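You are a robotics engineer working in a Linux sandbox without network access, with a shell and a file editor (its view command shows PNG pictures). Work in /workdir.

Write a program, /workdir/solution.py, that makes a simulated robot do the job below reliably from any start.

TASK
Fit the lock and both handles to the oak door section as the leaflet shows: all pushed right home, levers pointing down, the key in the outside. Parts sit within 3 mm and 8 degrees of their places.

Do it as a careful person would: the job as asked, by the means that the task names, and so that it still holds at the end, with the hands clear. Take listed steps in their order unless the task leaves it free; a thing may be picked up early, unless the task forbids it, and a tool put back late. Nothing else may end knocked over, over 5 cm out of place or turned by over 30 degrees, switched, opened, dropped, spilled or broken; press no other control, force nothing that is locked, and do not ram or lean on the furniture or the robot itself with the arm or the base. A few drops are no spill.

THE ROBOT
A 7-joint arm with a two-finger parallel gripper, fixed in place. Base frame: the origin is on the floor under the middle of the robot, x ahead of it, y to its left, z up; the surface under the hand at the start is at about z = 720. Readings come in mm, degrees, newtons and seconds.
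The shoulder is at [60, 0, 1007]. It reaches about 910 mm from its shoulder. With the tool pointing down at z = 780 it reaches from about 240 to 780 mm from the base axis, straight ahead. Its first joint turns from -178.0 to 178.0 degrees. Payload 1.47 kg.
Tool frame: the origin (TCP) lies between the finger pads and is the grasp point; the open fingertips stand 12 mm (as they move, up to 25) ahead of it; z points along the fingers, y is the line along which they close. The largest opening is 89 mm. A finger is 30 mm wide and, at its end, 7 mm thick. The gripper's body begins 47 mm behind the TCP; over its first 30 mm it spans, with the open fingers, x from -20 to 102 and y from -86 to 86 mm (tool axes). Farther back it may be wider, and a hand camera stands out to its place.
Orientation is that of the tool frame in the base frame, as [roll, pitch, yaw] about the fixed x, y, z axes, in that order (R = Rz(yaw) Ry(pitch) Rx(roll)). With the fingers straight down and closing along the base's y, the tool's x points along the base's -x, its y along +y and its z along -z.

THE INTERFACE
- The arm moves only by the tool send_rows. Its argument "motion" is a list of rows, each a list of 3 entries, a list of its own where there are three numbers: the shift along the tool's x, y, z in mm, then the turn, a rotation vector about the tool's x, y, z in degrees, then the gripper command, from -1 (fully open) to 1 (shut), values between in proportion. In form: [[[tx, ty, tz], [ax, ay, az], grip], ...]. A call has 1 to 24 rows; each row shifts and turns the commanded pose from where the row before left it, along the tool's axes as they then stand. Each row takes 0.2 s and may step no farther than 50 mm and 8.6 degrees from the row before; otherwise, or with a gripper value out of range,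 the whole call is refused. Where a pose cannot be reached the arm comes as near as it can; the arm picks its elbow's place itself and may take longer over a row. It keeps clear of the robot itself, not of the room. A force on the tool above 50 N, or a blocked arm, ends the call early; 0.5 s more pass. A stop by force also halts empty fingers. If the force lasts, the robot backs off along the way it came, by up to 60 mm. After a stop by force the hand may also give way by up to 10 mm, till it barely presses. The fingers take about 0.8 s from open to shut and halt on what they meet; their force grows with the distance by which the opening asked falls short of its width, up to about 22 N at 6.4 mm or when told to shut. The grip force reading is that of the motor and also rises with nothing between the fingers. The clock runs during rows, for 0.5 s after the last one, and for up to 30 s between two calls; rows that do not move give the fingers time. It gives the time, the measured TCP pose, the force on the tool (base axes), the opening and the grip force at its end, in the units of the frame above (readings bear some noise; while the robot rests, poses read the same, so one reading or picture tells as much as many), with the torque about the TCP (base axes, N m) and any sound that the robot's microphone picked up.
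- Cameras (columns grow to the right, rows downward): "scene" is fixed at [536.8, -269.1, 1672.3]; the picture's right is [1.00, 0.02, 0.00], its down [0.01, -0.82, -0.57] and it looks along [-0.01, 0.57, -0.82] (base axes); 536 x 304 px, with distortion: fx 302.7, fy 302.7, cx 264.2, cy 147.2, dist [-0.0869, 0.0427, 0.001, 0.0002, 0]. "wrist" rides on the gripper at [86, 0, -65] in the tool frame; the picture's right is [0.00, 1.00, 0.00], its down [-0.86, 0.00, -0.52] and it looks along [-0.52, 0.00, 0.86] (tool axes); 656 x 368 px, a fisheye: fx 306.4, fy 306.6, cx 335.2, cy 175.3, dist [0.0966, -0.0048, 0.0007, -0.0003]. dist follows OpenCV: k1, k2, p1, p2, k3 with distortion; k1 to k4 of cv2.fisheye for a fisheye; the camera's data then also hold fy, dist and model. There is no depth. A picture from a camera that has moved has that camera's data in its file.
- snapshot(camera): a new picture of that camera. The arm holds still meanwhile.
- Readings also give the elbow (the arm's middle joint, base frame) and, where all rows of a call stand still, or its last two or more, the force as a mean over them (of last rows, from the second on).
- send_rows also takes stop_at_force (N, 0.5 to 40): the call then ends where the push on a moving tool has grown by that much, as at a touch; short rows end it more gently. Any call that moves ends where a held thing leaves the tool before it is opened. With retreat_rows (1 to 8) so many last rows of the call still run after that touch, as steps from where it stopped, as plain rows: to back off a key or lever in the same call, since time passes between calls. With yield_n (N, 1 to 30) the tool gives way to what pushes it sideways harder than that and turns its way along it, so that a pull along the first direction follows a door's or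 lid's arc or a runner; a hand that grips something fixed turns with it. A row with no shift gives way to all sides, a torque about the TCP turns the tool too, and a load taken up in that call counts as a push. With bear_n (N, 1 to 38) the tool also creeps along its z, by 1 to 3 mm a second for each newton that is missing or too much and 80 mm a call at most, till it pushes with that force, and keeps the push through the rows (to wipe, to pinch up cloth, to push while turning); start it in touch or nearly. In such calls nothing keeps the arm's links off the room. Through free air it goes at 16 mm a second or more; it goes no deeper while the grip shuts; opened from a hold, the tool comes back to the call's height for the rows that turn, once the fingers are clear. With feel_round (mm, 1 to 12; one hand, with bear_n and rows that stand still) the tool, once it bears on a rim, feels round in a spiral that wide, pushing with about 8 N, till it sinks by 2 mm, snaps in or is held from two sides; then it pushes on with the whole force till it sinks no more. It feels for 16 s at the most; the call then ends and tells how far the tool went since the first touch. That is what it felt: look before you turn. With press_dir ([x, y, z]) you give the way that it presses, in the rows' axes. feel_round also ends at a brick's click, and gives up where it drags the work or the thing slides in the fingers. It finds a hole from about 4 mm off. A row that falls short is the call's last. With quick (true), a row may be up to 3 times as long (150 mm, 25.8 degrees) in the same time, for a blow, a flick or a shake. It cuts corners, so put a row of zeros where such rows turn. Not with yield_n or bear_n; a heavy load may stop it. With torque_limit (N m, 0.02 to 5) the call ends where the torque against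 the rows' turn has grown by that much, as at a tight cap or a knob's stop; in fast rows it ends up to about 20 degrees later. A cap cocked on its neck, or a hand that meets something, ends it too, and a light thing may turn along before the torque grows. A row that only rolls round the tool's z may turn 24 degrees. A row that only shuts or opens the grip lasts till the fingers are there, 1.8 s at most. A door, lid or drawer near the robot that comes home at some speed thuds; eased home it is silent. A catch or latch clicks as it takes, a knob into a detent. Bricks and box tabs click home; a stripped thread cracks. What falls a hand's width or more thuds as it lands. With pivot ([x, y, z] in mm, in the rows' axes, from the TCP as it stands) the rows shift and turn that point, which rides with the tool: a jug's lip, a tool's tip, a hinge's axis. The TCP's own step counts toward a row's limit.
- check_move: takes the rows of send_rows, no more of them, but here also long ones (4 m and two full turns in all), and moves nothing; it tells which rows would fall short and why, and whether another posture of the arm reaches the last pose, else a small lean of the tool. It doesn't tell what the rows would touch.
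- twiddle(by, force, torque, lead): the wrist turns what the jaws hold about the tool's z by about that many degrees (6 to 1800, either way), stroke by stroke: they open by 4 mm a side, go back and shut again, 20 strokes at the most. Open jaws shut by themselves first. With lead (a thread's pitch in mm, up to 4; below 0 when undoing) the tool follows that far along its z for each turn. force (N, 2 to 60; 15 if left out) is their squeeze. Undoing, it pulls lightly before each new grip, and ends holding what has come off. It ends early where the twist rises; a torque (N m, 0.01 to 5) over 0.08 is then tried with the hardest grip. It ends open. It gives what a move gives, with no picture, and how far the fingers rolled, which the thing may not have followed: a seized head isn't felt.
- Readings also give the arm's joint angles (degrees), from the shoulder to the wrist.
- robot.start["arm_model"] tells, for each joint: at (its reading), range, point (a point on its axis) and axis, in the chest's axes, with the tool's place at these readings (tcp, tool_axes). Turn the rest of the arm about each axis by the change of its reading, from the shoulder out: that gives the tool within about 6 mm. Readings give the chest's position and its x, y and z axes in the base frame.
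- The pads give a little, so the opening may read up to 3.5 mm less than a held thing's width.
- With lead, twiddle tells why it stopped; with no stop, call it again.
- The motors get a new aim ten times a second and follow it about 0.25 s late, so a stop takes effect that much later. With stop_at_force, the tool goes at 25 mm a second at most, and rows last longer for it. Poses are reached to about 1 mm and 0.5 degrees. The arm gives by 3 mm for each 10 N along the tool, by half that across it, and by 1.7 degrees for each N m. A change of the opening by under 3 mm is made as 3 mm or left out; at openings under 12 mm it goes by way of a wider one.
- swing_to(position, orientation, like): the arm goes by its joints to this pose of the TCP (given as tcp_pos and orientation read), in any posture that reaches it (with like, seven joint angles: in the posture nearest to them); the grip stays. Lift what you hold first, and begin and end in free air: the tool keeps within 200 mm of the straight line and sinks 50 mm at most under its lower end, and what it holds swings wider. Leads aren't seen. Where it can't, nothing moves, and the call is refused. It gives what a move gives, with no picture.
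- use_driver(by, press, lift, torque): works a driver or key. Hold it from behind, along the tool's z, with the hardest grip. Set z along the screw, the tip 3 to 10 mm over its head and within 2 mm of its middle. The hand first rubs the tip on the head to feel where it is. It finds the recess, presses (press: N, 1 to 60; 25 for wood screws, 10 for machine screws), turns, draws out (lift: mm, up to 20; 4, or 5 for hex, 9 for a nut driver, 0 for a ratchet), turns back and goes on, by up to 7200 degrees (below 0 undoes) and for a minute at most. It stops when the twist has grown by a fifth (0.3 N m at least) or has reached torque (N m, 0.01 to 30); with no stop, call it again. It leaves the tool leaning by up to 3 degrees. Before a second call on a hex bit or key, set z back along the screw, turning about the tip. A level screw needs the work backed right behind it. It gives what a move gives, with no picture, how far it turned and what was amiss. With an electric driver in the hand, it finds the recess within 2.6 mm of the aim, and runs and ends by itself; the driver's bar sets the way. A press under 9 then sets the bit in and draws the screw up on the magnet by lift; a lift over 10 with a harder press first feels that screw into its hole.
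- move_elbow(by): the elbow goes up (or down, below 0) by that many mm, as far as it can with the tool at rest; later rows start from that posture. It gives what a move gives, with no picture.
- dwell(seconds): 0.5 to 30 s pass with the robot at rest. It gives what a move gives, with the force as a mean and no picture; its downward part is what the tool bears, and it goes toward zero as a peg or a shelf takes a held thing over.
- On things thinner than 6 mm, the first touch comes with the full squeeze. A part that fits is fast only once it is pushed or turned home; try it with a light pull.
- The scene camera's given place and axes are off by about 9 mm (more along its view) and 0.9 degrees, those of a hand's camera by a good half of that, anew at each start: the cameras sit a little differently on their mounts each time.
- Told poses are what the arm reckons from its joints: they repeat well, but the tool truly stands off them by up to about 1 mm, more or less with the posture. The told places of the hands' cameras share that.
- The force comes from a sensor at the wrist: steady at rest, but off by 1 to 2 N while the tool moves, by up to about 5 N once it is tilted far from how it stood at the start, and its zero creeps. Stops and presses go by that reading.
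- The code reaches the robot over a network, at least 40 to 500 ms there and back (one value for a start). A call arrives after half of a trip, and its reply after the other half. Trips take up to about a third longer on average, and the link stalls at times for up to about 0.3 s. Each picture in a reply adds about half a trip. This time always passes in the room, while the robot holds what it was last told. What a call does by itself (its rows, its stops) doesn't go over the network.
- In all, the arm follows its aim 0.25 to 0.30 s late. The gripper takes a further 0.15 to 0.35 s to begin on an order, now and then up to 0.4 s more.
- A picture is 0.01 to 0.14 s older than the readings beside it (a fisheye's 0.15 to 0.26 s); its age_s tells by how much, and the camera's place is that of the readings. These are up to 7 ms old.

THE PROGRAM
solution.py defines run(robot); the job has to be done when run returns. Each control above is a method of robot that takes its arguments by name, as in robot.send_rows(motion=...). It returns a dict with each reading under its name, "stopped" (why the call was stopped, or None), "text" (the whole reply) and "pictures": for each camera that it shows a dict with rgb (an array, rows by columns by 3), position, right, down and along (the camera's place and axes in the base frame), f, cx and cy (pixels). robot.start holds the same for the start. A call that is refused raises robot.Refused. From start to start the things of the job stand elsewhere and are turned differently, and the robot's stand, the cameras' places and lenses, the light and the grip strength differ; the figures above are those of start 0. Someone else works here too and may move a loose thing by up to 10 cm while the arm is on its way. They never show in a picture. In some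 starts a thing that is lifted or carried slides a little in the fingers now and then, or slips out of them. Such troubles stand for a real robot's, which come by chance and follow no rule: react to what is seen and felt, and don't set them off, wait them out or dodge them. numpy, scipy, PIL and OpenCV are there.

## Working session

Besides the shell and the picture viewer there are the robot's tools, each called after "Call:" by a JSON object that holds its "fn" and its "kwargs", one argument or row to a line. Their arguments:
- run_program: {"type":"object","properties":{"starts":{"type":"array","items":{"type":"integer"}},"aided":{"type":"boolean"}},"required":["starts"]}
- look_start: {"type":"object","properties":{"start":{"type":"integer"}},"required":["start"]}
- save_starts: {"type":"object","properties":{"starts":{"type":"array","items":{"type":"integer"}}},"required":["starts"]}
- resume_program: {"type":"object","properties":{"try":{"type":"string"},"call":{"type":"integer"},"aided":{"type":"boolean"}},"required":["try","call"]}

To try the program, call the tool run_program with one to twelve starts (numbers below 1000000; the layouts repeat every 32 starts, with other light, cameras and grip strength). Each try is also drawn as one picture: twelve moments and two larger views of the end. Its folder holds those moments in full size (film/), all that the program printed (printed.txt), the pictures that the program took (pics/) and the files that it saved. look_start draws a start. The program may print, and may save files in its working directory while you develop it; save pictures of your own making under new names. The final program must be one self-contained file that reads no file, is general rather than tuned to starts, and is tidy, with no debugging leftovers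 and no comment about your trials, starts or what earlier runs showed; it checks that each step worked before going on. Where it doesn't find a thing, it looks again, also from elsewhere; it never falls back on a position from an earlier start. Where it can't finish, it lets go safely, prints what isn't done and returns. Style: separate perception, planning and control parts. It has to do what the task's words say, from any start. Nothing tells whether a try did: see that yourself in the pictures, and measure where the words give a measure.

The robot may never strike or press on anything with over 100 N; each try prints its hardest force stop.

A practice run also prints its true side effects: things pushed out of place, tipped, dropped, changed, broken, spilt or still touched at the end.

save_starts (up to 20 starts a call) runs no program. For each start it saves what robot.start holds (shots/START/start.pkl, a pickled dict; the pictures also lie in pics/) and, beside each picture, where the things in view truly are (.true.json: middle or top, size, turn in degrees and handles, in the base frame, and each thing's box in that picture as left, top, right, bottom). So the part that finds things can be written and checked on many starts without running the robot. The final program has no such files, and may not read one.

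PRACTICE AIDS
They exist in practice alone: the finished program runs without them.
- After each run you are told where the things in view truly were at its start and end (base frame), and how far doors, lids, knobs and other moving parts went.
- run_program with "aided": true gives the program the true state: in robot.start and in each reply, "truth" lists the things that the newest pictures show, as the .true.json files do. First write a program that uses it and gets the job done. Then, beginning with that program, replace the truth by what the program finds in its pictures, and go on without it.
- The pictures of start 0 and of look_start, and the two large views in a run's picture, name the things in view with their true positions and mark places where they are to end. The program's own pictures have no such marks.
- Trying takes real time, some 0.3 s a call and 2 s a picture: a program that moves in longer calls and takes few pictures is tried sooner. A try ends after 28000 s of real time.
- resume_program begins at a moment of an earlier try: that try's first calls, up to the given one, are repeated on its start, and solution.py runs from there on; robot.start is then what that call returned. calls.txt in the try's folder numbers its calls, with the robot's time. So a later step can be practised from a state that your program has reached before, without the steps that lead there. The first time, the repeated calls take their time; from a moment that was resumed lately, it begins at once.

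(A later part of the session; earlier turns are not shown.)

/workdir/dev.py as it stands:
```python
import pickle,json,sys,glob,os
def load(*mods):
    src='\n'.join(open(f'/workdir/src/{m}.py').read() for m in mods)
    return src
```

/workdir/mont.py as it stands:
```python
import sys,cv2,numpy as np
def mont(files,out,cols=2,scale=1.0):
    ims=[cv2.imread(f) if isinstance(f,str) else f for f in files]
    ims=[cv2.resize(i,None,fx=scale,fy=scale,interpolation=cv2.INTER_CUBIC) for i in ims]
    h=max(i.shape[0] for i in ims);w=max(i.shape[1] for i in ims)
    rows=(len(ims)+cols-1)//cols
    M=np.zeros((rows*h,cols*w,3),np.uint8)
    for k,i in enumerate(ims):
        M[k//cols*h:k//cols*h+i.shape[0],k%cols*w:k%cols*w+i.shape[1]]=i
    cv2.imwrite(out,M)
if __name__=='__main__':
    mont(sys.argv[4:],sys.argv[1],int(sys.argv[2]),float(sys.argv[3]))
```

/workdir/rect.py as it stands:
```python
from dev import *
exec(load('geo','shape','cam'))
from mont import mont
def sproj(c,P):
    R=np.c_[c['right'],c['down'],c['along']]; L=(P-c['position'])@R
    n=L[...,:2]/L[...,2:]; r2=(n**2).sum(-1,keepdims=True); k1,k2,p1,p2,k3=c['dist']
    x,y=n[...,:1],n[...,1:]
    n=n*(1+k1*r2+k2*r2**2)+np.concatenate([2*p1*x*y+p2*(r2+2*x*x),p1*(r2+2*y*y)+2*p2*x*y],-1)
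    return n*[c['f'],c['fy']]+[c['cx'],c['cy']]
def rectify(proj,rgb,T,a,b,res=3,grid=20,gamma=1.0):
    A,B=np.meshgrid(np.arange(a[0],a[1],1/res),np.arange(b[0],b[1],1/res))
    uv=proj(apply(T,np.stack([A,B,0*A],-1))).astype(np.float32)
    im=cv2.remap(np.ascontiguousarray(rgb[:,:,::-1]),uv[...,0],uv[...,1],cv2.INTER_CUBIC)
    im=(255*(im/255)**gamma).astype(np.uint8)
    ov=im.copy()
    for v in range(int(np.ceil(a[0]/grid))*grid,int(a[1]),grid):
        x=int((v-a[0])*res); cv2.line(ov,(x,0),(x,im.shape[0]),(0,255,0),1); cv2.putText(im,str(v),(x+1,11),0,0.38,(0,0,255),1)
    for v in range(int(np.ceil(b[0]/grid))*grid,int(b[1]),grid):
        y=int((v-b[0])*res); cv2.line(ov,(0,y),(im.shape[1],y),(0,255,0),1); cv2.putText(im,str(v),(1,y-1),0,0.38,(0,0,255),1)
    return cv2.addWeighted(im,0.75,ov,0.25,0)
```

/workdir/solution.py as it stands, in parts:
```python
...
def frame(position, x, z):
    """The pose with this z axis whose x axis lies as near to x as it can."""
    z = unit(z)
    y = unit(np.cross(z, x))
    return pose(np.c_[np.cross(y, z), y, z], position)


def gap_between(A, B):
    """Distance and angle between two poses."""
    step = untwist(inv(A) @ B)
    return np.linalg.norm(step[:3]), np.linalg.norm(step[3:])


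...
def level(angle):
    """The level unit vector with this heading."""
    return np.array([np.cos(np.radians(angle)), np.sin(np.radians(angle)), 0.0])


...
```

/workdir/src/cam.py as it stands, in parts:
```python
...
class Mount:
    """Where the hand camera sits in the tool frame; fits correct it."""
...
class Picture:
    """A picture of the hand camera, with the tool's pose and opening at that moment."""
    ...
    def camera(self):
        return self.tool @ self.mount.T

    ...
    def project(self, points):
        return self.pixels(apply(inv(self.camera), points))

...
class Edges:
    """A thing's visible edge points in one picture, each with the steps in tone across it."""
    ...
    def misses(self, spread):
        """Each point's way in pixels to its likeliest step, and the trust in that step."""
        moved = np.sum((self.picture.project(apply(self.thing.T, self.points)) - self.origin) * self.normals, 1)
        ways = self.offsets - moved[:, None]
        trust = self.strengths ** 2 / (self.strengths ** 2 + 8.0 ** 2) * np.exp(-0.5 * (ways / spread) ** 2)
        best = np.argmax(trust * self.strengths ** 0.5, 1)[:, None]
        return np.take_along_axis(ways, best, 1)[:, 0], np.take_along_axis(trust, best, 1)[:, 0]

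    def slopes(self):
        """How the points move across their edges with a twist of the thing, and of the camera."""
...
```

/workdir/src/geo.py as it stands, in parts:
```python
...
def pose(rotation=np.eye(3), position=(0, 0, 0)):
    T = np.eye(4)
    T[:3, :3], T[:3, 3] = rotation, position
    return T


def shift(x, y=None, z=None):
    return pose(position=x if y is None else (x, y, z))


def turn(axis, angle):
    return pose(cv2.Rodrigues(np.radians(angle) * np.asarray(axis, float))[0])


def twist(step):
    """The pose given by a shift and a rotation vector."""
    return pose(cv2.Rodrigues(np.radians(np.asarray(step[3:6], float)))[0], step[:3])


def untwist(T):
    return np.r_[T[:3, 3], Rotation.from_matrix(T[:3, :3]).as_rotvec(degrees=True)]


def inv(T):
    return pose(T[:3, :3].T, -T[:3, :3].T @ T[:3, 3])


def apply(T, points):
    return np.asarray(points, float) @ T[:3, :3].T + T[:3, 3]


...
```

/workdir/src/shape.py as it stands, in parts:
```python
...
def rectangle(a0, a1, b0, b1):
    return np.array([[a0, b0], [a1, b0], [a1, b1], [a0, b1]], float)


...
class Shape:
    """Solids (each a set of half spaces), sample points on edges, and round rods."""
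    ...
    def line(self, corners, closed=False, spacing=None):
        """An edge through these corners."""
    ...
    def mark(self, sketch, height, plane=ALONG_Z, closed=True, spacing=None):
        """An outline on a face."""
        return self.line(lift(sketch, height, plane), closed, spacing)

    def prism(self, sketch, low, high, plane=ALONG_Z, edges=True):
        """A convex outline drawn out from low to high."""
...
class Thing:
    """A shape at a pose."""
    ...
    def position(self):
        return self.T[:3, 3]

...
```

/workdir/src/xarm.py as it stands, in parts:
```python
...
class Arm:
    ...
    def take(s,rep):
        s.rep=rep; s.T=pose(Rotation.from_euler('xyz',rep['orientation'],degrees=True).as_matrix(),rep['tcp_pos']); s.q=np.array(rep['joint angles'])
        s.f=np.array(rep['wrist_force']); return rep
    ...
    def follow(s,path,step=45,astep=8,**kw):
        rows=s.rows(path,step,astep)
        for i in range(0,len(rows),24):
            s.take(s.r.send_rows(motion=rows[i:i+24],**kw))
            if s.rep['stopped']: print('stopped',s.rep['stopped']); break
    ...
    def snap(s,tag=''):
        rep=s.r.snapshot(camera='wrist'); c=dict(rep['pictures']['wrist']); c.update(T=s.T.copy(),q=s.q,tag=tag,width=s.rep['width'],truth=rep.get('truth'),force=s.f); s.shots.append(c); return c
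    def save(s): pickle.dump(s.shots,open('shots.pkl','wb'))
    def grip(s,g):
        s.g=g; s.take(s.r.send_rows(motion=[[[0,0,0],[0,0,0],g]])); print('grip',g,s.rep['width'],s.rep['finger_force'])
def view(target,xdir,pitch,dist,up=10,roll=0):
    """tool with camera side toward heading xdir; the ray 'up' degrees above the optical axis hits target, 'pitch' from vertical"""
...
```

View /workdir/v/a.png

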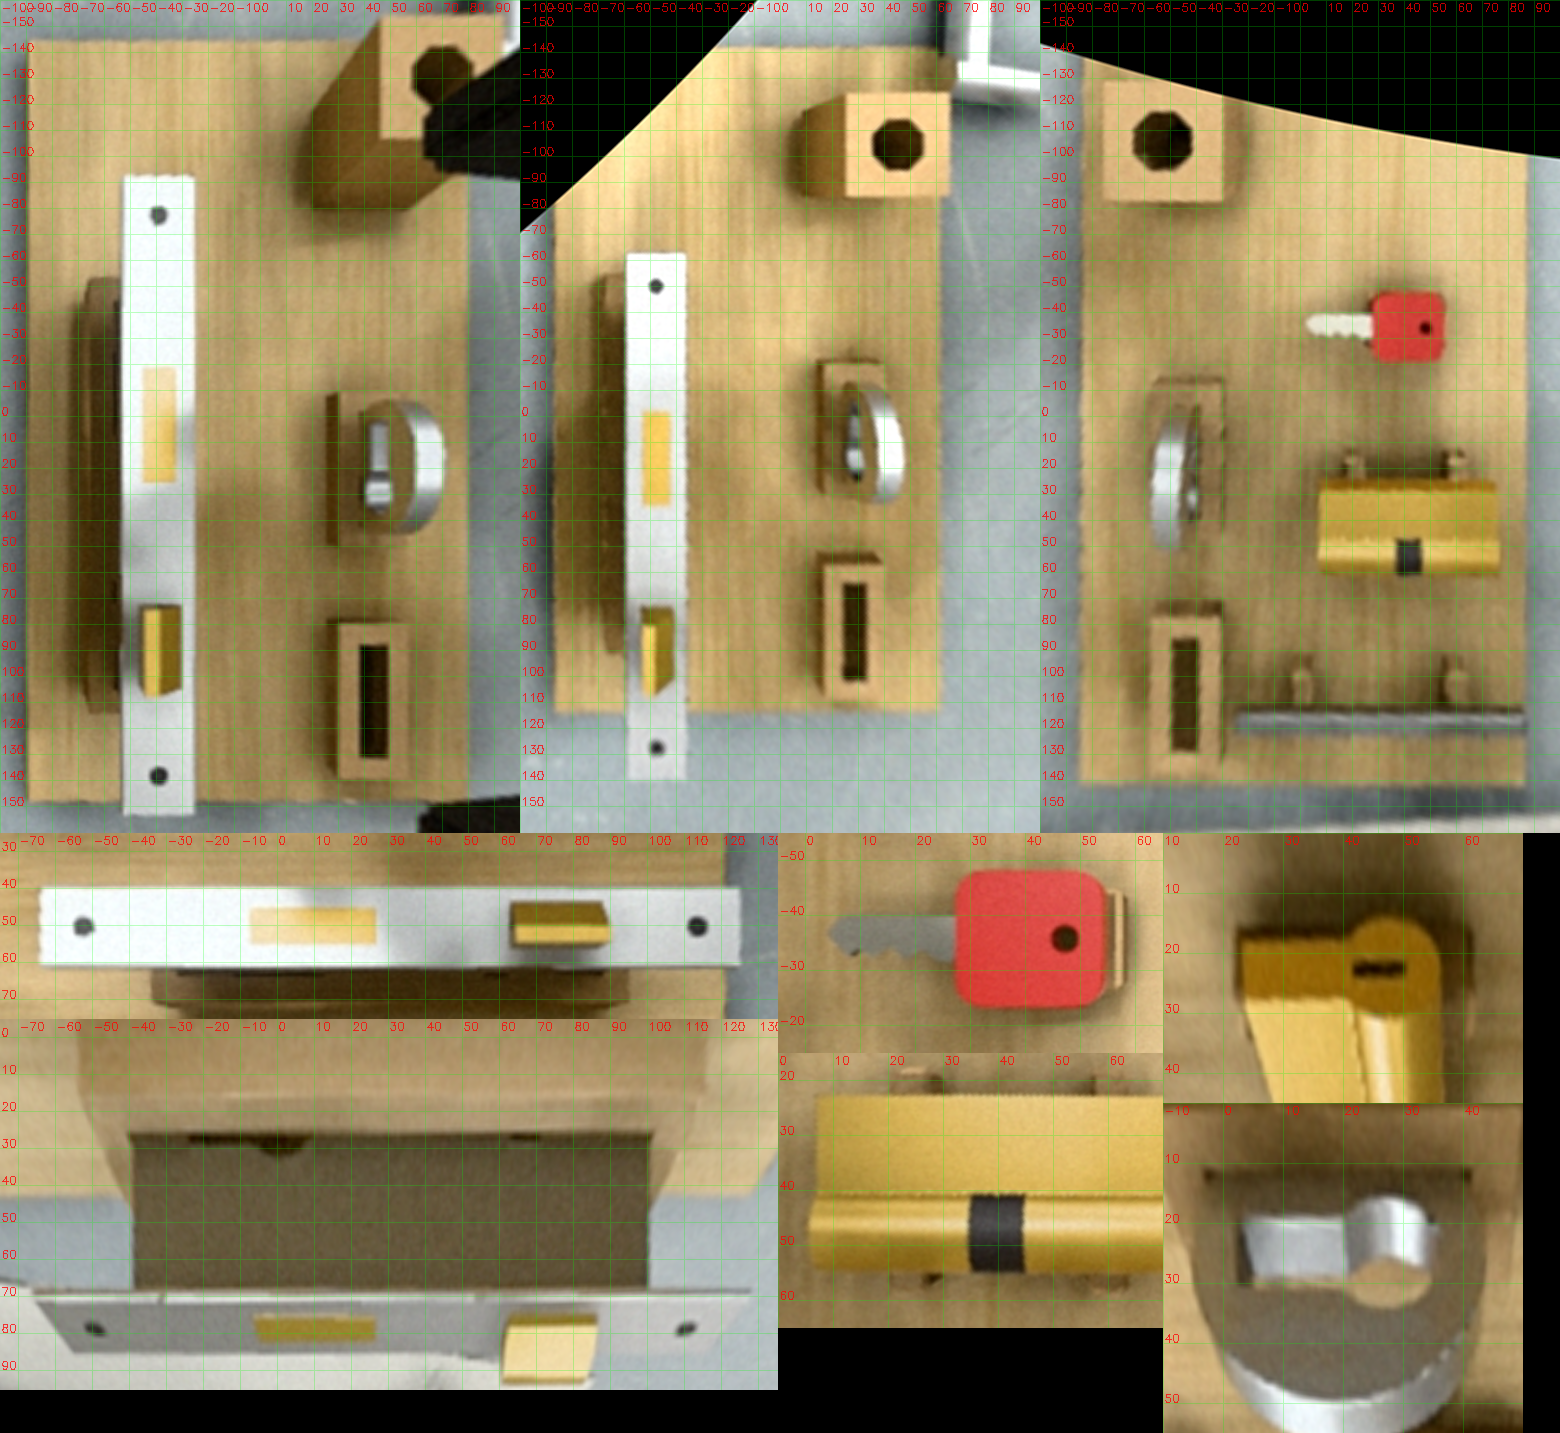

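```bash
cd /workdir; cat > src/fit.py <<'E'
def fit(things, pictures, others=(), give=None, reaches=(8, 4, 2.5), mount_give=None):
    """Move the things until their edges lie on those in the pictures.

    give holds, for each thing, how far it may be from where it is now: six spreads along and
    about its own axes. With mount_give, the camera's place on the hand is corrected as well.
    """
    give = np.broadcast_to([30.0] * 6 if give is None else give, (len(things), 6))
    mount = pictures[0].mount
    stiffness = 1 / np.r_[give.ravel(), [1e-4] * 6 if mount_give is None else mount_give] ** 2
    begun = [thing.T for thing in things] + [mount.T]
    hands = [hand_in(picture) for picture in pictures]
    for reach in reaches:
        found = [(k, Edges(picture, thing, [t for t in list(things) + list(others) if t is not thing] + [hand], reach))
                 for picture, hand in zip(pictures, hands) for k, thing in enumerate(things)]
        found = [(k, edges) for k, edges in found if len(edges.points)]
        for spread in np.geomspace(0.7 * reach, max(0.25 * reach, 0.6), 4):
            drift = np.concatenate([untwist(inv(a) @ b.T) for a, b in zip(begun, list(things) + [mount])])
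            H, g = np.diag(stiffness), -stiffness * drift
            for k, edges in found:
                ways, trust = edges.misses(spread)
                J = np.concatenate(edges.slopes(), 1)
                slots = np.r_[6 * k:6 * k + 6, -6:0]
                weight = trust / max(0.7, 0.5 * spread) ** 2
                H[np.ix_(slots, slots)] += J.T @ (J * weight[:, None])
                g[slots] += J.T @ (weight * ways)
            for item, step in zip(list(things) + [mount], np.linalg.solve(H, g).reshape(-1, 6)):
                item.T = item.T @ twist(step)


def support(thing, pictures, others=(), spread=1.0):
    """The share of the thing's visible edges that the pictures bear out, and how many points show."""
    trust = [Edges(picture, thing, list(others) + [hand_in(picture)], 2).misses(spread)[1] for picture in pictures]
    trust = np.concatenate(trust)
    return trust.sum() / (len(trust) + 5), len(trust)
E
cat > pm.py <<'E'
from rect import *
exec(load('fit'))
def tip(w): return -30+np.sqrt(55**2-(w/2-9)**2)
G=dict(f_tip=0,f_x=15,f_t=7,f_in=0,f_bx=10.5,f_bt=13,f_bz=11)
def fingers(w,g=G):
    s=Shape(3); t=tip(w)+g['f_tip']
    for k in (-1,1):
        y=w/2+g['f_in']
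        s.box(-g['f_x'],g['f_x'],k*y,k*(w/2+g['f_t']),t-42,t)
        s.box(-g['f_bx'],g['f_bx'],k*(y+3),k*(w/2+g['f_bt']),t-42,t-g['f_bz'],edges=False)
        s.box(-15,15,k*(y+3),k*(y+20),t-60,t-40,edges=False)
        s.prism([[k*(y+3),t-48],[k*(y+20),t-42],[k*(y+44),t-78],[k*20,-80]],-14,14,ALONG_X,edges=False)
    return s
def hand_in(p): return Thing('hand',fingers(p.width+0),p.tool)
def profile(c,r,end,h):
    a=np.degrees(np.arcsin(h/r))
    return np.r_[arc((c,0),r,-180+a,180-a,33),[[end,h],[end,-h]]]
XZ=pose(np.c_[X,-Z,Y])   # sketch (x,-z), out along y
def sk(p,z=0): p=np.array(p,float); return np.c_[p[:,0],-(p[:,1]+z)]
G.update(L=120,W=22,H=115,rx=95.5,ry=11.3,mx=70.5,my=7.5,rd=3,sx=36,sz=-49.5,sr=9,px=19,pr=3.5,cx=-30,cr=9.2,ce=-55,ch=5.7,l0=-65,l1=5,l2=-106,l3=-88,g0=90,g1=112,gt=-90,gy=32,gb=62,bz=-180,bx=135,by=67)
def door(g=G):
    s=Shape(5); L,W=g['L'],g['W']
    s.box(-L,L,-W,W,-g['H'],0)
    s.mark(rectangle(-g['rx'],g['rx'],-g['ry'],g['ry']),0)
    s.mark(rectangle(-g['mx'],g['mx'],-g['my'],g['my']),0.0) if 0 else None
    for k in (-1,1):
        s.mark(sk(arc((g['sx'],0),g['sr']),g['sz']),k*W,XZ,False,2.5)
        for j in (-1,1): s.mark(sk(arc((g['sx']+j*g['px'],0),g['pr']),g['sz']),k*W,XZ,False,2.5)
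        s.mark(sk(profile(g['cx'],g['cr'],g['ce'],g['ch']),g['sz']),k*W,XZ,True,2.5)
        s.mark(sk(rectangle(g['l0'],g['l1'],g['l2'],g['l3'])),k*W,XZ)
        for j in (-1,1):
            s.prism([[k*W,g['gt']],[k*g['gy'],g['gt']],[k*g['gb'],g['bz']],[k*W,g['bz']]],*sorted((j*g['g0'],j*g['g1'])),ALONG_X)
    s.box(-L,L,-W,W,g['bz'],-g['H'],edges=False)
    s.box(-g['bx'],g['bx'],-g['by'],g['by'],-190,g['bz'])
    return s
G.update(k_x=95,k_y=11,k_t=3,k_cx=70,k_cy=7,k_h=74,k_l0=34,k_l1=58,k_ly=6,k_lz=12,k_lb=2,k_d0=-37,k_d1=-3,k_dy=5,k_s=83,k_sr=2.6)
def lock(g=G):
    s=Shape(4)
    s.box(-g['k_x'],g['k_x'],-g['k_y'],g['k_y'],-g['k_t'],0); s.box(-g['k_cx'],g['k_cx'],-g['k_cy'],g['k_cy'],-g['k_h'],-g['k_t'])
    s.prism([[-g['k_ly'],0],[g['k_ly'],0],[g['k_ly'],g['k_lz']],[g['k_lb'],g['k_lz']]],g['k_l0'],g['k_l1'],ALONG_X)
    s.mark(rectangle(g['k_d0'],g['k_d1'],-g['k_dy'],g['k_dy']),0)
    for k in (-1,1): s.mark(arc((k*g['k_s'],0),g['k_sr']),0,closed=False,spacing=2)
    return s
G.update(c_r=8.25,c_e=-24.7,c_h=5,c_l=33,c_b=5,c_k0=-6,c_k1=2.5,c_kh=1.1)
def cyl(g=G):
    s=Shape(2); s.rod((0,0),g['c_r'],-g['c_l'],g['c_l'],XZ); s.box(g['c_e'],-np.sqrt(g['c_r']**2-g['c_h']**2),-g['c_l'],g['c_l'],-g['c_h'],g['c_h'])
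    for k in (-1,1):
        s.mark(arc((0,0),g['c_r'],-140,140),k*g['c_b'],XZ,False); s.mark(rectangle(g['c_k0'],g['c_k1'],-g['c_kh'],g['c_kh']),k*g['c_l'],XZ,spacing=1)
    return s
G.update(y_w=12.5,y_l=28,y_h=4,y_c=4,y_b=24,y_b0=-4,y_b1=4,y_hy=-20,y_hr=2.4)
def key(g=G):
    s=Shape(2);w,l,c=g['y_w'],g['y_l'],g['y_c']
    o=np.concatenate([arc(ce,c,a,a+90,4) for ce,a in (((w-c,-c),0),((c-w,-c),90),((c-w,c-l),180),((w-c,c-l),270))])
    s.prism(o,-g['y_h'],g['y_h'],edges=False)
    for k in (-1,1): s.mark(o,k*g['y_h']); s.mark(arc((0,g['y_hy']),g['y_hr']),k*g['y_h'],closed=False)
    s.box(g['y_b0'],g['y_b1'],0,g['y_b'],-1,1,edges=False); s.line([[g['y_b1'],0,1],[g['y_b1'],4,1]]); s.line([[g['y_b0'],0,1],[g['y_b0'],g['y_b']-3,1],[0,g['y_b'],1]])
    return s
G.update(p_r=25,p_t=5,p_c=8,p_cr=8.8,p_e=-17,p_h=5.5)
def plate(g=G):
    s=Shape(2.5); s.rod((0,0),g['p_r'],-g['p_t'],g['p_t'],XZ)
    for k in (-1,1): s.mark(profile(g['p_c'],g['p_cr'],g['p_e'],g['p_h']),k*g['p_t'],XZ)
    return s
G.update(r_r=25,r_t=10,r_p=19,r_pr=3,r_pl=13,r_h=7)
def rose(g=G):
    s=Shape(2.5); s.rod((0,0),g['r_r'],-g['r_t'],0,XZ)
    for k in (-1,1): s.rod((k*g['r_p'],0),g['r_pr'],0,g['r_pl'],XZ)
    for y in (0,-g['r_t']): s.mark(arc((0,0),g['r_h']),y,XZ,False)
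    return s
G.update(v_r=9.5,v_l=58,v_y=-46,v_gr=8.5,v_g=114.5)
def lever(g=G):
    s=Shape(3); s.rod((0,0),g['v_r'],-g['v_l'],0,XZ); s.rod((0,g['v_y']),g['v_gr'],-g['v_g'],-g['v_r'],ALONG_Z,(True,False)); return s
def spindle(g=G): return Shape(3).box(-4,4,-55,55,-4,4)
G.update(b_x=155,b_y=90,b_t=9,h_x=-105,h_y=45,h_s=20,h_z=56,h_r=10,s_x=110,s_p=20,s_ox=30,s_oy=13.5,s_ix=22,s_iy=5.5,s_z=14,t_x=30,t_y=50,t_ox=79,t_oy=16,t_ix=71,t_iy=8,t_z=25)
def board(side,g=G):
    s=Shape(5); s.box(-g['b_x'],g['b_x'],-g['b_y'],g['b_y'],-g['b_t'],0); y=-side*g['h_y']
    s.box(g['h_x']-g['h_s'],g['h_x']+g['h_s'],y-g['h_s'],y+g['h_s'],0,g['h_z']); s.mark(arc((g['h_x'],y),g['h_r']/np.cos(np.pi/8),22.5,382.5,9),g['h_z'],closed=False,spacing=2.5)
    for x in (g['s_x'],g['s_p']):
        s.box(x-g['s_ox'],x+g['s_ox'],y-g['s_oy'],y+g['s_oy'],0,g['s_z']); s.mark(rectangle(x-g['s_ix'],x+g['s_ix'],y-g['s_iy'],y+g['s_iy']),g['s_z'],spacing=3)
    if side>0:
        x,y=g['t_x'],g['t_y']; s.box(x-g['t_ox'],x+g['t_ox'],y-g['t_oy'],y+g['t_oy'],0,g['t_z']); s.mark(rectangle(x-g['t_ix'],x+g['t_ix'],y-g['t_iy'],y+g['t_iy']),g['t_z'])
    return s
def draw(p,things,scale=2,crop=None,others=()):
    im=cv2.resize(np.ascontiguousarray(p.rgb[:,:,::-1]),None,fx=scale,fy=scale,interpolation=cv2.INTER_CUBIC)
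    for t in things:
        e=Edges(p,t,[o for o in list(things)+list(others) if o is not t]+([hand_in(p)] if t.name!='hand' else []),2)
        if not len(e.points): continue
        w,tr=e.misses(1.0)
        for o,k in zip(e.origin,tr):
            cv2.circle(im,tuple((((o+0.5)*scale-0.5)*16).astype(int)),16,(0,255,0) if k>0.35 else (0,0,255),-1,cv2.LINE_AA,4)
    if crop: im=im[int(crop[1]*scale):int(crop[3]*scale),int(crop[0]*scale):int(crop[2]*scale)]
    return im
def geofit(items,pics,keys,others=(),mount=False,reach=3,rounds=3):
    """items: list of (thing, builder)"""
    things=[t for t,b in items]
    for it in range(rounds):
        for t,b in items: t.shape=b(G)
        n=len(things)*6+6+len(keys); H=np.eye(n)*1e-3; g=np.zeros(n); 
        H[len(things)*6:len(things)*6+6,len(things)*6:len(things)*6+6]+=np.eye(6)*(0 if mount else 1e8)
        H[-len(keys):,-len(keys):]+=np.eye(len(keys))*0.5
        alt=[[b({**G,k:G[k]+1e-3}) for k in keys] for t,b in items]; allw=[]
        for p in pics:
            for i,t in enumerate(things):
                if t.name=='hand': 
                    t.T=p.tool; t.shape=fingers(p.width); alt[i]=[fingers(p.width,{**G,k:G[k]+1e-3}) for k in keys]
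                e=Edges(p,t,[o for o in things+list(others) if o is not t]+([hand_in(p)] if t.name!='hand' else []),reach)
                if not len(e.points): continue
                w,tr=e.misses(max(0.7,reach*0.5*(1-it/rounds))); J=np.zeros((len(w),n)); a,b=e.slopes(); 
                if t.name!='hand': J[:,6*i:6*i+6]=a
                J[:,len(things)*6:len(things)*6+6]=b
                eye=apply(inv(t.T),p.camera[:3,3]); n0=len(t.shape.edges(eye)[0])
                for j,s in enumerate(alt[i]):
                    q=s.edges(eye)[0]
                    if len(q)==n0: J[:,len(things)*6+6+j]=np.sum((p.project(apply(t.T,q[e.index]))-e.origin)*e.normals,1)/1e-3
                H+=J.T@(J*tr[:,None]); g+=J.T@(tr*w); allw.append(np.c_[w,tr])
        x=np.linalg.solve(H,g)
        for i,t in enumerate(things): t.T=t.T@twist(x[6*i:6*i+6])
        m=pics[0].mount; m.T=m.T@twist(x[len(things)*6:len(things)*6+6])
        for j,k in enumerate(keys): G[k]+=x[len(things)*6+6+j]
    for t,b in items: t.shape=b(G)
    a=np.concatenate(allw); print('rms',np.sqrt((a[:,0]**2*a[:,1]).sum()/a[:,1].sum()).round(2),{k:round(float(G[k]),2) for k in keys})
E
cat > t4.py <<'E'
from pm import *
S=pickle.load(open('runs/005_start0/shots.pkl','rb'))
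mount=Mount(np.load('mount0.npy'));P=[Picture(s,s['T'],s['width'],mount) for s in S]
D=Thing('door',door(),np.load('door0.npy'))
DP=[P[i] for i in (0,1,2,3,4,5,6,13,17,18,19,20,26)]
t=time.time();fit([D],DP,mount_give=[5,5,5,.5,.5,.5]);print(time.time()-t,untwist(D.T).round(2),untwist(mount.T).round(2))
keys='L W H rx ry sx sz sr px pr cx cr ce ch l0 l1 l2 l3 g0 g1 gt gy gb bz bx by'.split()
geofit([(D,door)],DP,keys,mount=True,reach=4,rounds=6);print(untwist(D.T).round(2),untwist(mount.T).round(2))
L=pose(position=(323,568,729))@turn(Z,32)
C=pose(position=(750,84,729))@turn(Z,48)@shift(-40,40,0)
BL,BC=Thing('bl',board(1),L),Thing('bc',board(-1),C)
it=[(BL,lambda g:board(1,g)),(BC,lambda g:board(-1,g)),(Thing('lock',lock(),L@shift(30,50,74)),lock),(Thing('cyl',cyl(),C@shift(48,-40,22.3)),cyl),(Thing('key',key(),C@shift(-35,-25,18)),key),
 (Thing('p1',plate(),C@shift(20,45,25)),plate),(Thing('p2',plate(),L@shift(20,-45,25)),plate),(Thing('sp',spindle(),C@shift(115,-30,18)),spindle),
 (Thing('v1',lever(),pose(position=(459,165,729.5))@turn(Z,-94)@turn(Y,-90)@shift(0,29,52.5)),lever),
 (Thing('v2',lever(),pose(position=(226,367,730))@turn(Z,38)@turn(Y,90)@shift(0,29,52.5)),lever),
 (Thing('r1',rose(),pose(position=(510,235,745))@turn(Z,154)@turn(Y,25)@shift(0,-1.5,0)),rose),
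 (Thing('r2',rose(),pose(position=(389,368,745))@turn(Z,-72)@shift(0,-1.5,0)),rose)]
pickle.dump((G,[(t.name,t.T) for t,b in it],D.T,mount.T),open('cal0.pkl','wb'))
ths=[t for t,b in it]+[D]
mont([draw(P[i],ths,1.3) for i in (0,13,14,22,21,26)],'v/a.png',2)
E
python3 t4.py
```

```text
0.22938275337219238 [ 4.7733e+02  3.2861e+02  9.1005e+02 -1.4000e-01 -3.0000e-02  4.4970e+01] [ 86.09   0.53 -71.67 -24.87 -24.53  88.04]
rms 0.37 {'L': 119.68, 'W': 22.12, 'H': 115.21, 'rx': 95.49, 'ry': 11.2, 'sx': 35.97, 'sz': -49.86, 'sr': 8.69, 'px': 18.98, 'pr': 3.24, 'cx': -30.01, 'cr': 9.19, 'ce': -55.34, 'ch': 5.75, 'l0': -65.29, 'l1': 5.26, 'l2': -106.51, 'l3': -88.03, 'g0': 89.69, 'g1': 112.17, 'gt': -89.9, 'gy': 31.94, 'gb': 60.48, 'bz': -179.51, 'bx': 134.96, 'by': 64.8}
[ 4.7739e+02  3.2862e+02  9.1024e+02 -4.0000e-02  1.0000e-02  4.4980e+01] [ 86.34   0.57 -71.42 -24.94 -24.61  88.01]
```

View /workdir/v/a.png

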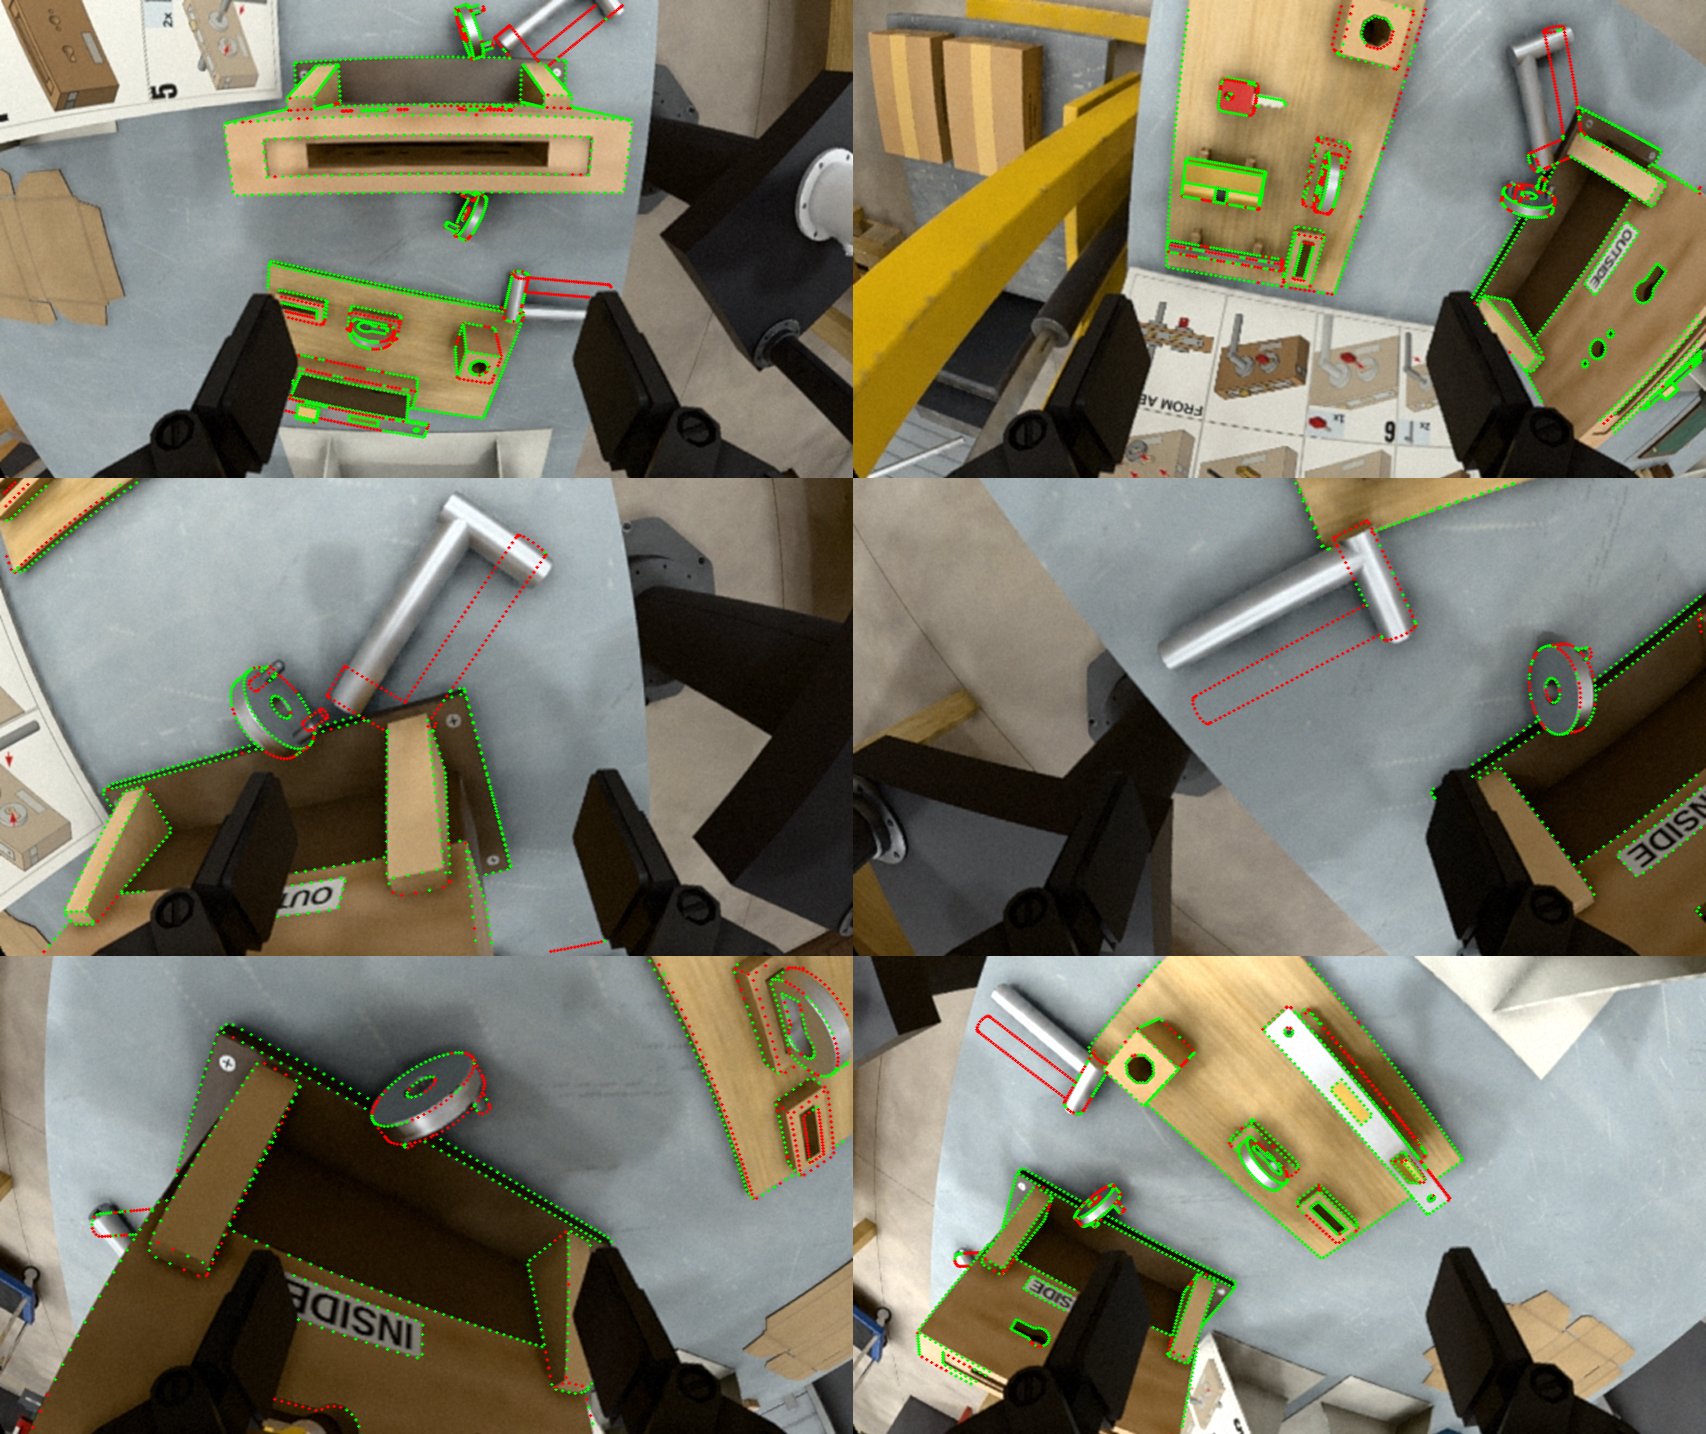

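```bash
cd /workdir; cat > t5.py <<'E'
from pm import *
S=pickle.load(open('runs/005_start0/shots.pkl','rb'))
g,Ts,DT,MT=pickle.load(open('cal0.pkl','rb'));G.update(g);Ts=dict(Ts)
mount=Mount(MT);P=[Picture(s,s['T'],s['width'],mount) for s in S]
D=Thing('door',door(),DT)
Ts['v1']=pose(position=(459,165,729.5))@turn(Z,86)@turn(Y,-90)@shift(0,29,52.5)
Ts['v2']=pose(position=(226,367,730))@turn(Z,218)@turn(Y,-90)@shift(0,29,52.5)
B=dict(bl=lambda g:board(1,g),bc=lambda g:board(-1,g),lock=lock,cyl=cyl,key=key,p1=plate,p2=plate,sp=spindle,v1=lever,v2=lever,r1=rose,r2=rose)
th={n:Thing(n,B[n](G),Ts[n]) for n in B}
def go(names,pics,pre,**k):
    ts=[th[n] for n in names]; oth=[D]+[t for n,t in th.items() if n not in names]; pics=[P[i] for i in pics]
    fit(ts,pics,oth,reaches=(6,4))
    geofit([(th[n],B[n]) for n in names],pics,[k for k in G if k[:2] in pre],oth,reach=4,rounds=6)
    for t in ts: print('   ',t.name,t.position.round(1),Rotation.from_matrix(t.T[:3,:3]).as_euler('xyz',degrees=True).round(1))
go(['bl','bc'],[0,7,8,11,12,13,18,24,25,26,27],['b_','h_','s_','t_'])
go(['lock'],[24,25,26,27,0],['k_'])
go(['cyl'],[9,10,11,12,13],['c_'])
go(['key'],[7,8,11,13],['y_'])
go(['p1','p2'],[8,9,11,12,13,24,26,27],['p_'])
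go(['r1','r2'],[14,15,16,21,22,17,13],['r_'])
go(['v1','v2'],[14,15,13,17,22,23,26],['v_'])
fit([th['sp']],[P[i] for i in (9,10,11,12,13)],[th['bc']])
for n in ('lock','p2'): print(n,untwist(inv(th['bl'].T)@th[n].T).round(1))
for n in ('cyl','key','p1','sp'): print(n,untwist(inv(th['bc'].T)@th[n].T).round(1))
pickle.dump((G,[(t.name,t.T) for t in th.values()],D.T,mount.T),open('cal1.pkl','wb'))
ths=list(th.values())+[D]
ims=[draw(P[i],ths,2,(185,0,485,220)) for i in (7,9,11,12,15,16,22,24)]
S2=pickle.load(open('runs/006_start0/shots.pkl','rb'))
FP=[Picture(s,s['T'],s['width'],mount) for s in S2[9:16]]+[P[i] for i in (0,3,7,8,9,12,14,24,26)]
geofit([(Thing('hand',fingers(88.8),np.eye(4)),lambda g:fingers(88.8,g))],FP,['f_tip','f_x','f_t','f_in'],reach=5,rounds=6)
ims.append(draw(P[14],[hand_in(P[14])],2,(100,148,400,368)))
mont(ims,'v/a.png',3)
E
python3 t5.py
```

```text
rms 0.37 {'b_x': 154.76, 'b_y': 89.92, 'b_t': 6.86, 'h_x': -104.86, 'h_y': 44.81, 'h_s': 19.85, 'h_z': 56.94, 'h_r': 9.43, 's_x': 110.04, 's_p': 20.01, 's_ox': 30.14, 's_oy': 13.25, 's_ix': 21.88, 's_iy': 5.21, 's_z': 12.39, 't_x': 30.15, 't_y': 50.49, 't_ox': 79.79, 't_oy': 16.51, 't_ix': 70.9, 't_iy': 8.17, 't_z': 28.17}
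    bl [323.6 567.8 727.9] [ 0.1  0.1 31.9]
    bc [693.3  80.2 728.2] [-0.1 -0.  48.3]
rms 0.45 {'k_x': 94.7, 'k_y': 11.01, 'k_t': 1.21, 'k_cx': 69.83, 'k_cy': 6.4, 'k_h': 74.0, 'k_l0': 32.04, 'k_l1': 56.19, 'k_ly': 6.29, 'k_lz': 12.89, 'k_lb': 2.49, 'k_d0': -37.95, 'k_d1': -4.27, 'k_dy': 4.9, 'k_s': 83.18, 'k_sr': 2.18}
    lock [322.8 626.2 802.2] [ 1.5  0.1 31.9]
rms 0.41 {'c_r': 8.27, 'c_e': -24.6, 'c_h': 4.87, 'c_l': 32.8, 'c_b': 4.66, 'c_k0': -6.25, 'c_k1': 2.32, 'c_kh': 1.1}
    cyl [755.1  89.5 751.5] [-0.   1.5 48.2]
rms 0.43 {'y_w': 12.44, 'y_l': 26.91, 'y_h': 3.92, 'y_c': 5.48, 'y_b': 25.44, 'y_b0': -4.34, 'y_b1': 4.52, 'y_hy': -19.68, 'y_hr': 2.1}
    key [689.9  36.3 747.2] [ 0.1  0.2 48.1]
rms 0.44 {'p_r': 24.7, 'p_t': 4.79, 'p_c': 7.61, 'p_cr': 9.47, 'p_e': -16.99, 'p_h': 5.99}
    p1 [673.2 124.8 753.5] [ 0.3 -0.4 48.7]
    p2 [364.  540.5 753.6] [ 0.4 -1.5 32.8]
rms 0.45 {'r_r': 24.68, 'r_t': 9.77, 'r_p': 19.46, 'r_pr': 2.76, 'r_pl': 12.29, 'r_h': 7.07}
    r1 [511.  237.6 743.7] [1.000e-01 1.330e+01 1.532e+02]
    r2 [386.9 366.5 745. ] [  0.3  -0.3 -72. ]
rms 0.52 {'v_r': 9.28, 'v_l': 58.53, 'v_y': -46.65, 'v_gr': 8.93, 'v_g': 114.5}
    v1 [425.8 114.7 726.1] [ -98.1  -87.4 -176.2]
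    v2 [286.  375.6 728.9] [-64.9 -79.3 -77.7]
lock [30.2 50.1 74.3  1.4 -0.   0. ]
p2 [ 19.8 -44.5  25.8   0.4  -1.5   0.9]
cyl [ 48.1 -40.   23.3   0.    1.5  -0.1]
key [-35.  -26.7  19.    0.2   0.2  -0.1]
p1 [19.9 44.6 25.4  0.4 -0.4  0.4]
sp [116.5 -30.5  19.    0.7 -30.7   0. ]
rms 0.37 {'f_tip': -1.61, 'f_x': 14.49, 'f_t': 7.53, 'f_in': 0.08}
```

View /workdir/v/a.png

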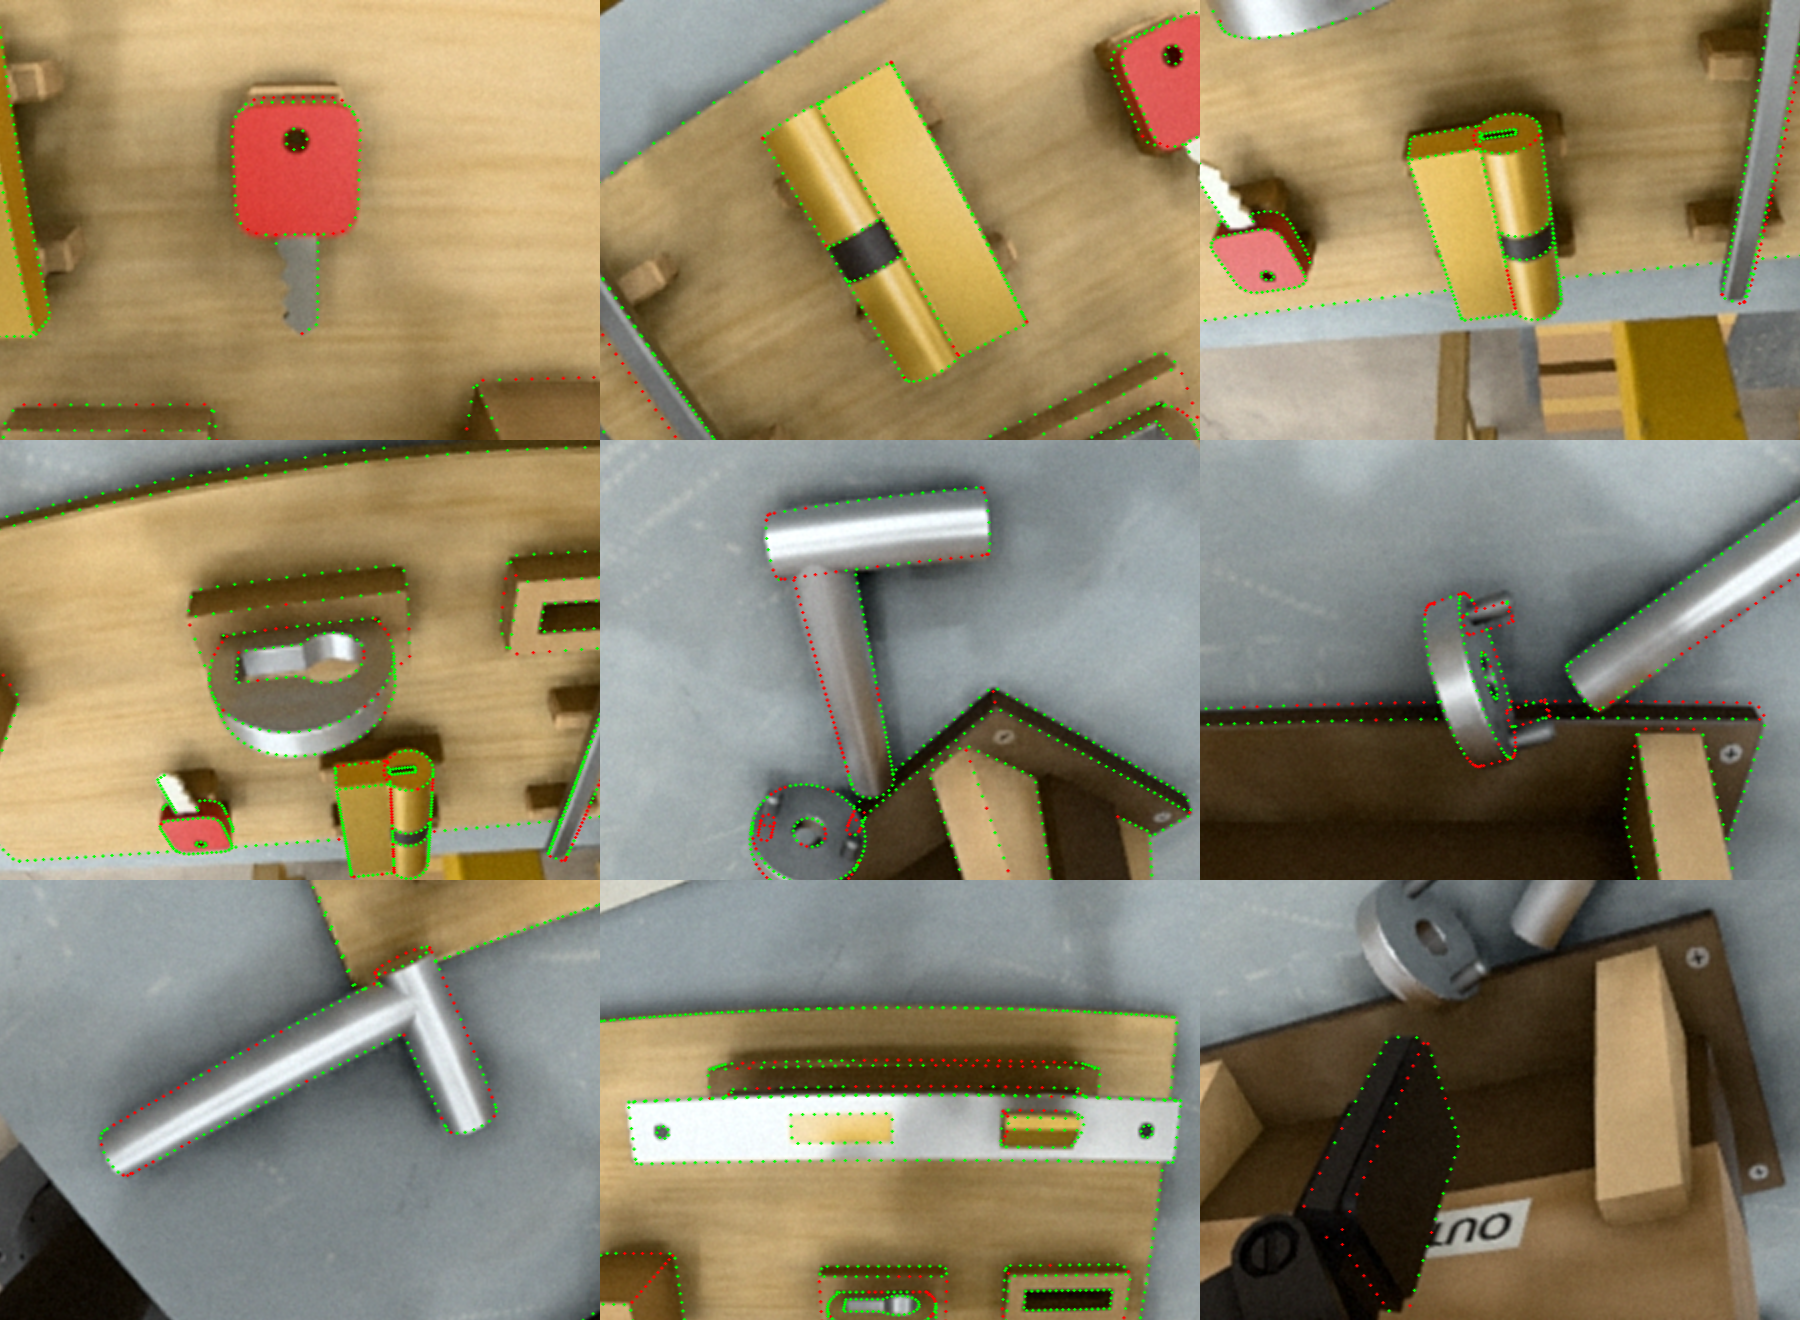

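```bash
cd /workdir; cat >> src/xarm.py <<'E'
def tip(w): return -31+np.sqrt(55**2-(w/2-9)**2)
def opening(w): return 1-2*w/88.8
def settle(a,T,n=4):
    for k in range(n):
        e=gap_between(a.T,T)
        if e[0]<0.35: break
        a.follow([T])
    print('  settle',k,np.round(untwist(inv(T)@a.T),2))
def push(a,d,force,ref,step=2,**kw):
    T=a.T.copy(); T[:3,3]+=d; a.follow([T],step=step,stop_at_force=force,**kw)
    print('  push',np.round(apply(inv(ref),a.T[:3,3]),1),'F',np.round(ref[:3,:3].T@a.f,1),'w',a.rep['width'],[l for l in a.rep['text'].split('\n') if 'sound' in l or 'felt' in l or 'hear' in l])
def still(a): a.take(a.r.dwell(seconds=0.5))
def up(T,h): return shift(0,0,h)@T
E
cat > src/x3.py <<'E'
def run(robot):
    a=Arm(robot)
    D=pose(position=(477.4,328.6,910.1))@turn(Z,45)
    L=pose(position=(322.7,626.6,802.6))@turn(Z,31.9)
    C=pose(position=(693.3,80.2,728.6))@turn(Z,48.2)
    a.go(frame((450,300,1050),level(0),-Z))
    for k in range(8):
        a.take(robot.send_rows(motion=[[[0.3,0,0],[0,0,0],-1]])); print(a.T[:3,3])
    for k in range(8):
        a.take(robot.send_rows(motion=[[[0,0,0.3],[0,0,0],-1]])); print(a.T[:3,3])
    # lock
    g=frame((0,0,tip(22)-9),X,-Z)
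    a.grip(opening(45)); a.go(up(L@g,50)); settle(a,L@g); a.grip(1); a.snap('lockgrasp')
    a.follow([up(a.T,60)]); print(a.f); a.snap('lock'); 
    a.go(up(D@g,90),safe=1040); settle(a,up(D@g,78)); a.snap('lockover')
    push(a,-Z*80,12,D); a.snap('lockin'); a.grip(opening(40)); a.follow([up(a.T,40)]); a.snap('lockrel')
    a.grip(1); a.follow([D@frame((0,0,tip(0)+15),X,-Z)]); push(a,-Z*20,5,D); push(a,-Z*20,15,D);push(a,-Z*20,15,D); a.follow([up(a.T,70)]); a.snap('lockhome')
    # cylinder
    Cy=C@shift(48.1,-40,22.8); g=frame((-8.25,-33-15+11,tip(33)-6),-Y,-Z)
    a.grip(opening(55)); a.go(up(Cy@g,50)); settle(a,Cy@g); a.grip(1); a.snap('cylgrasp'); a.follow([up(a.T,60)]); print(a.f)
    H=D@shift(-30,0,-50)
    a.go(H@shift(0,-70,0)@g); settle(a,H@shift(0,-59,0)@g); a.snap('cylbefore')
    for k in range(6): push(a,D[:3,1]*10,10,H@shift(g[:3,3]))
    a.snap('cylin'); a.grip(opening(50)); a.follow([shift(-D[:3,1]*25)@a.T]); a.snap('cylrel')
    a.go(view(apply(D,[0,-22,-55]),-45,60,150)); a.snap('out')
    a.go(view(apply(D,[0,0,-30]),-45,5,200)); a.snap('top')
    a.save()
E
cat src/{geo,kin,xarm,x3}.py > solution.py
```

```text
(no output)
```

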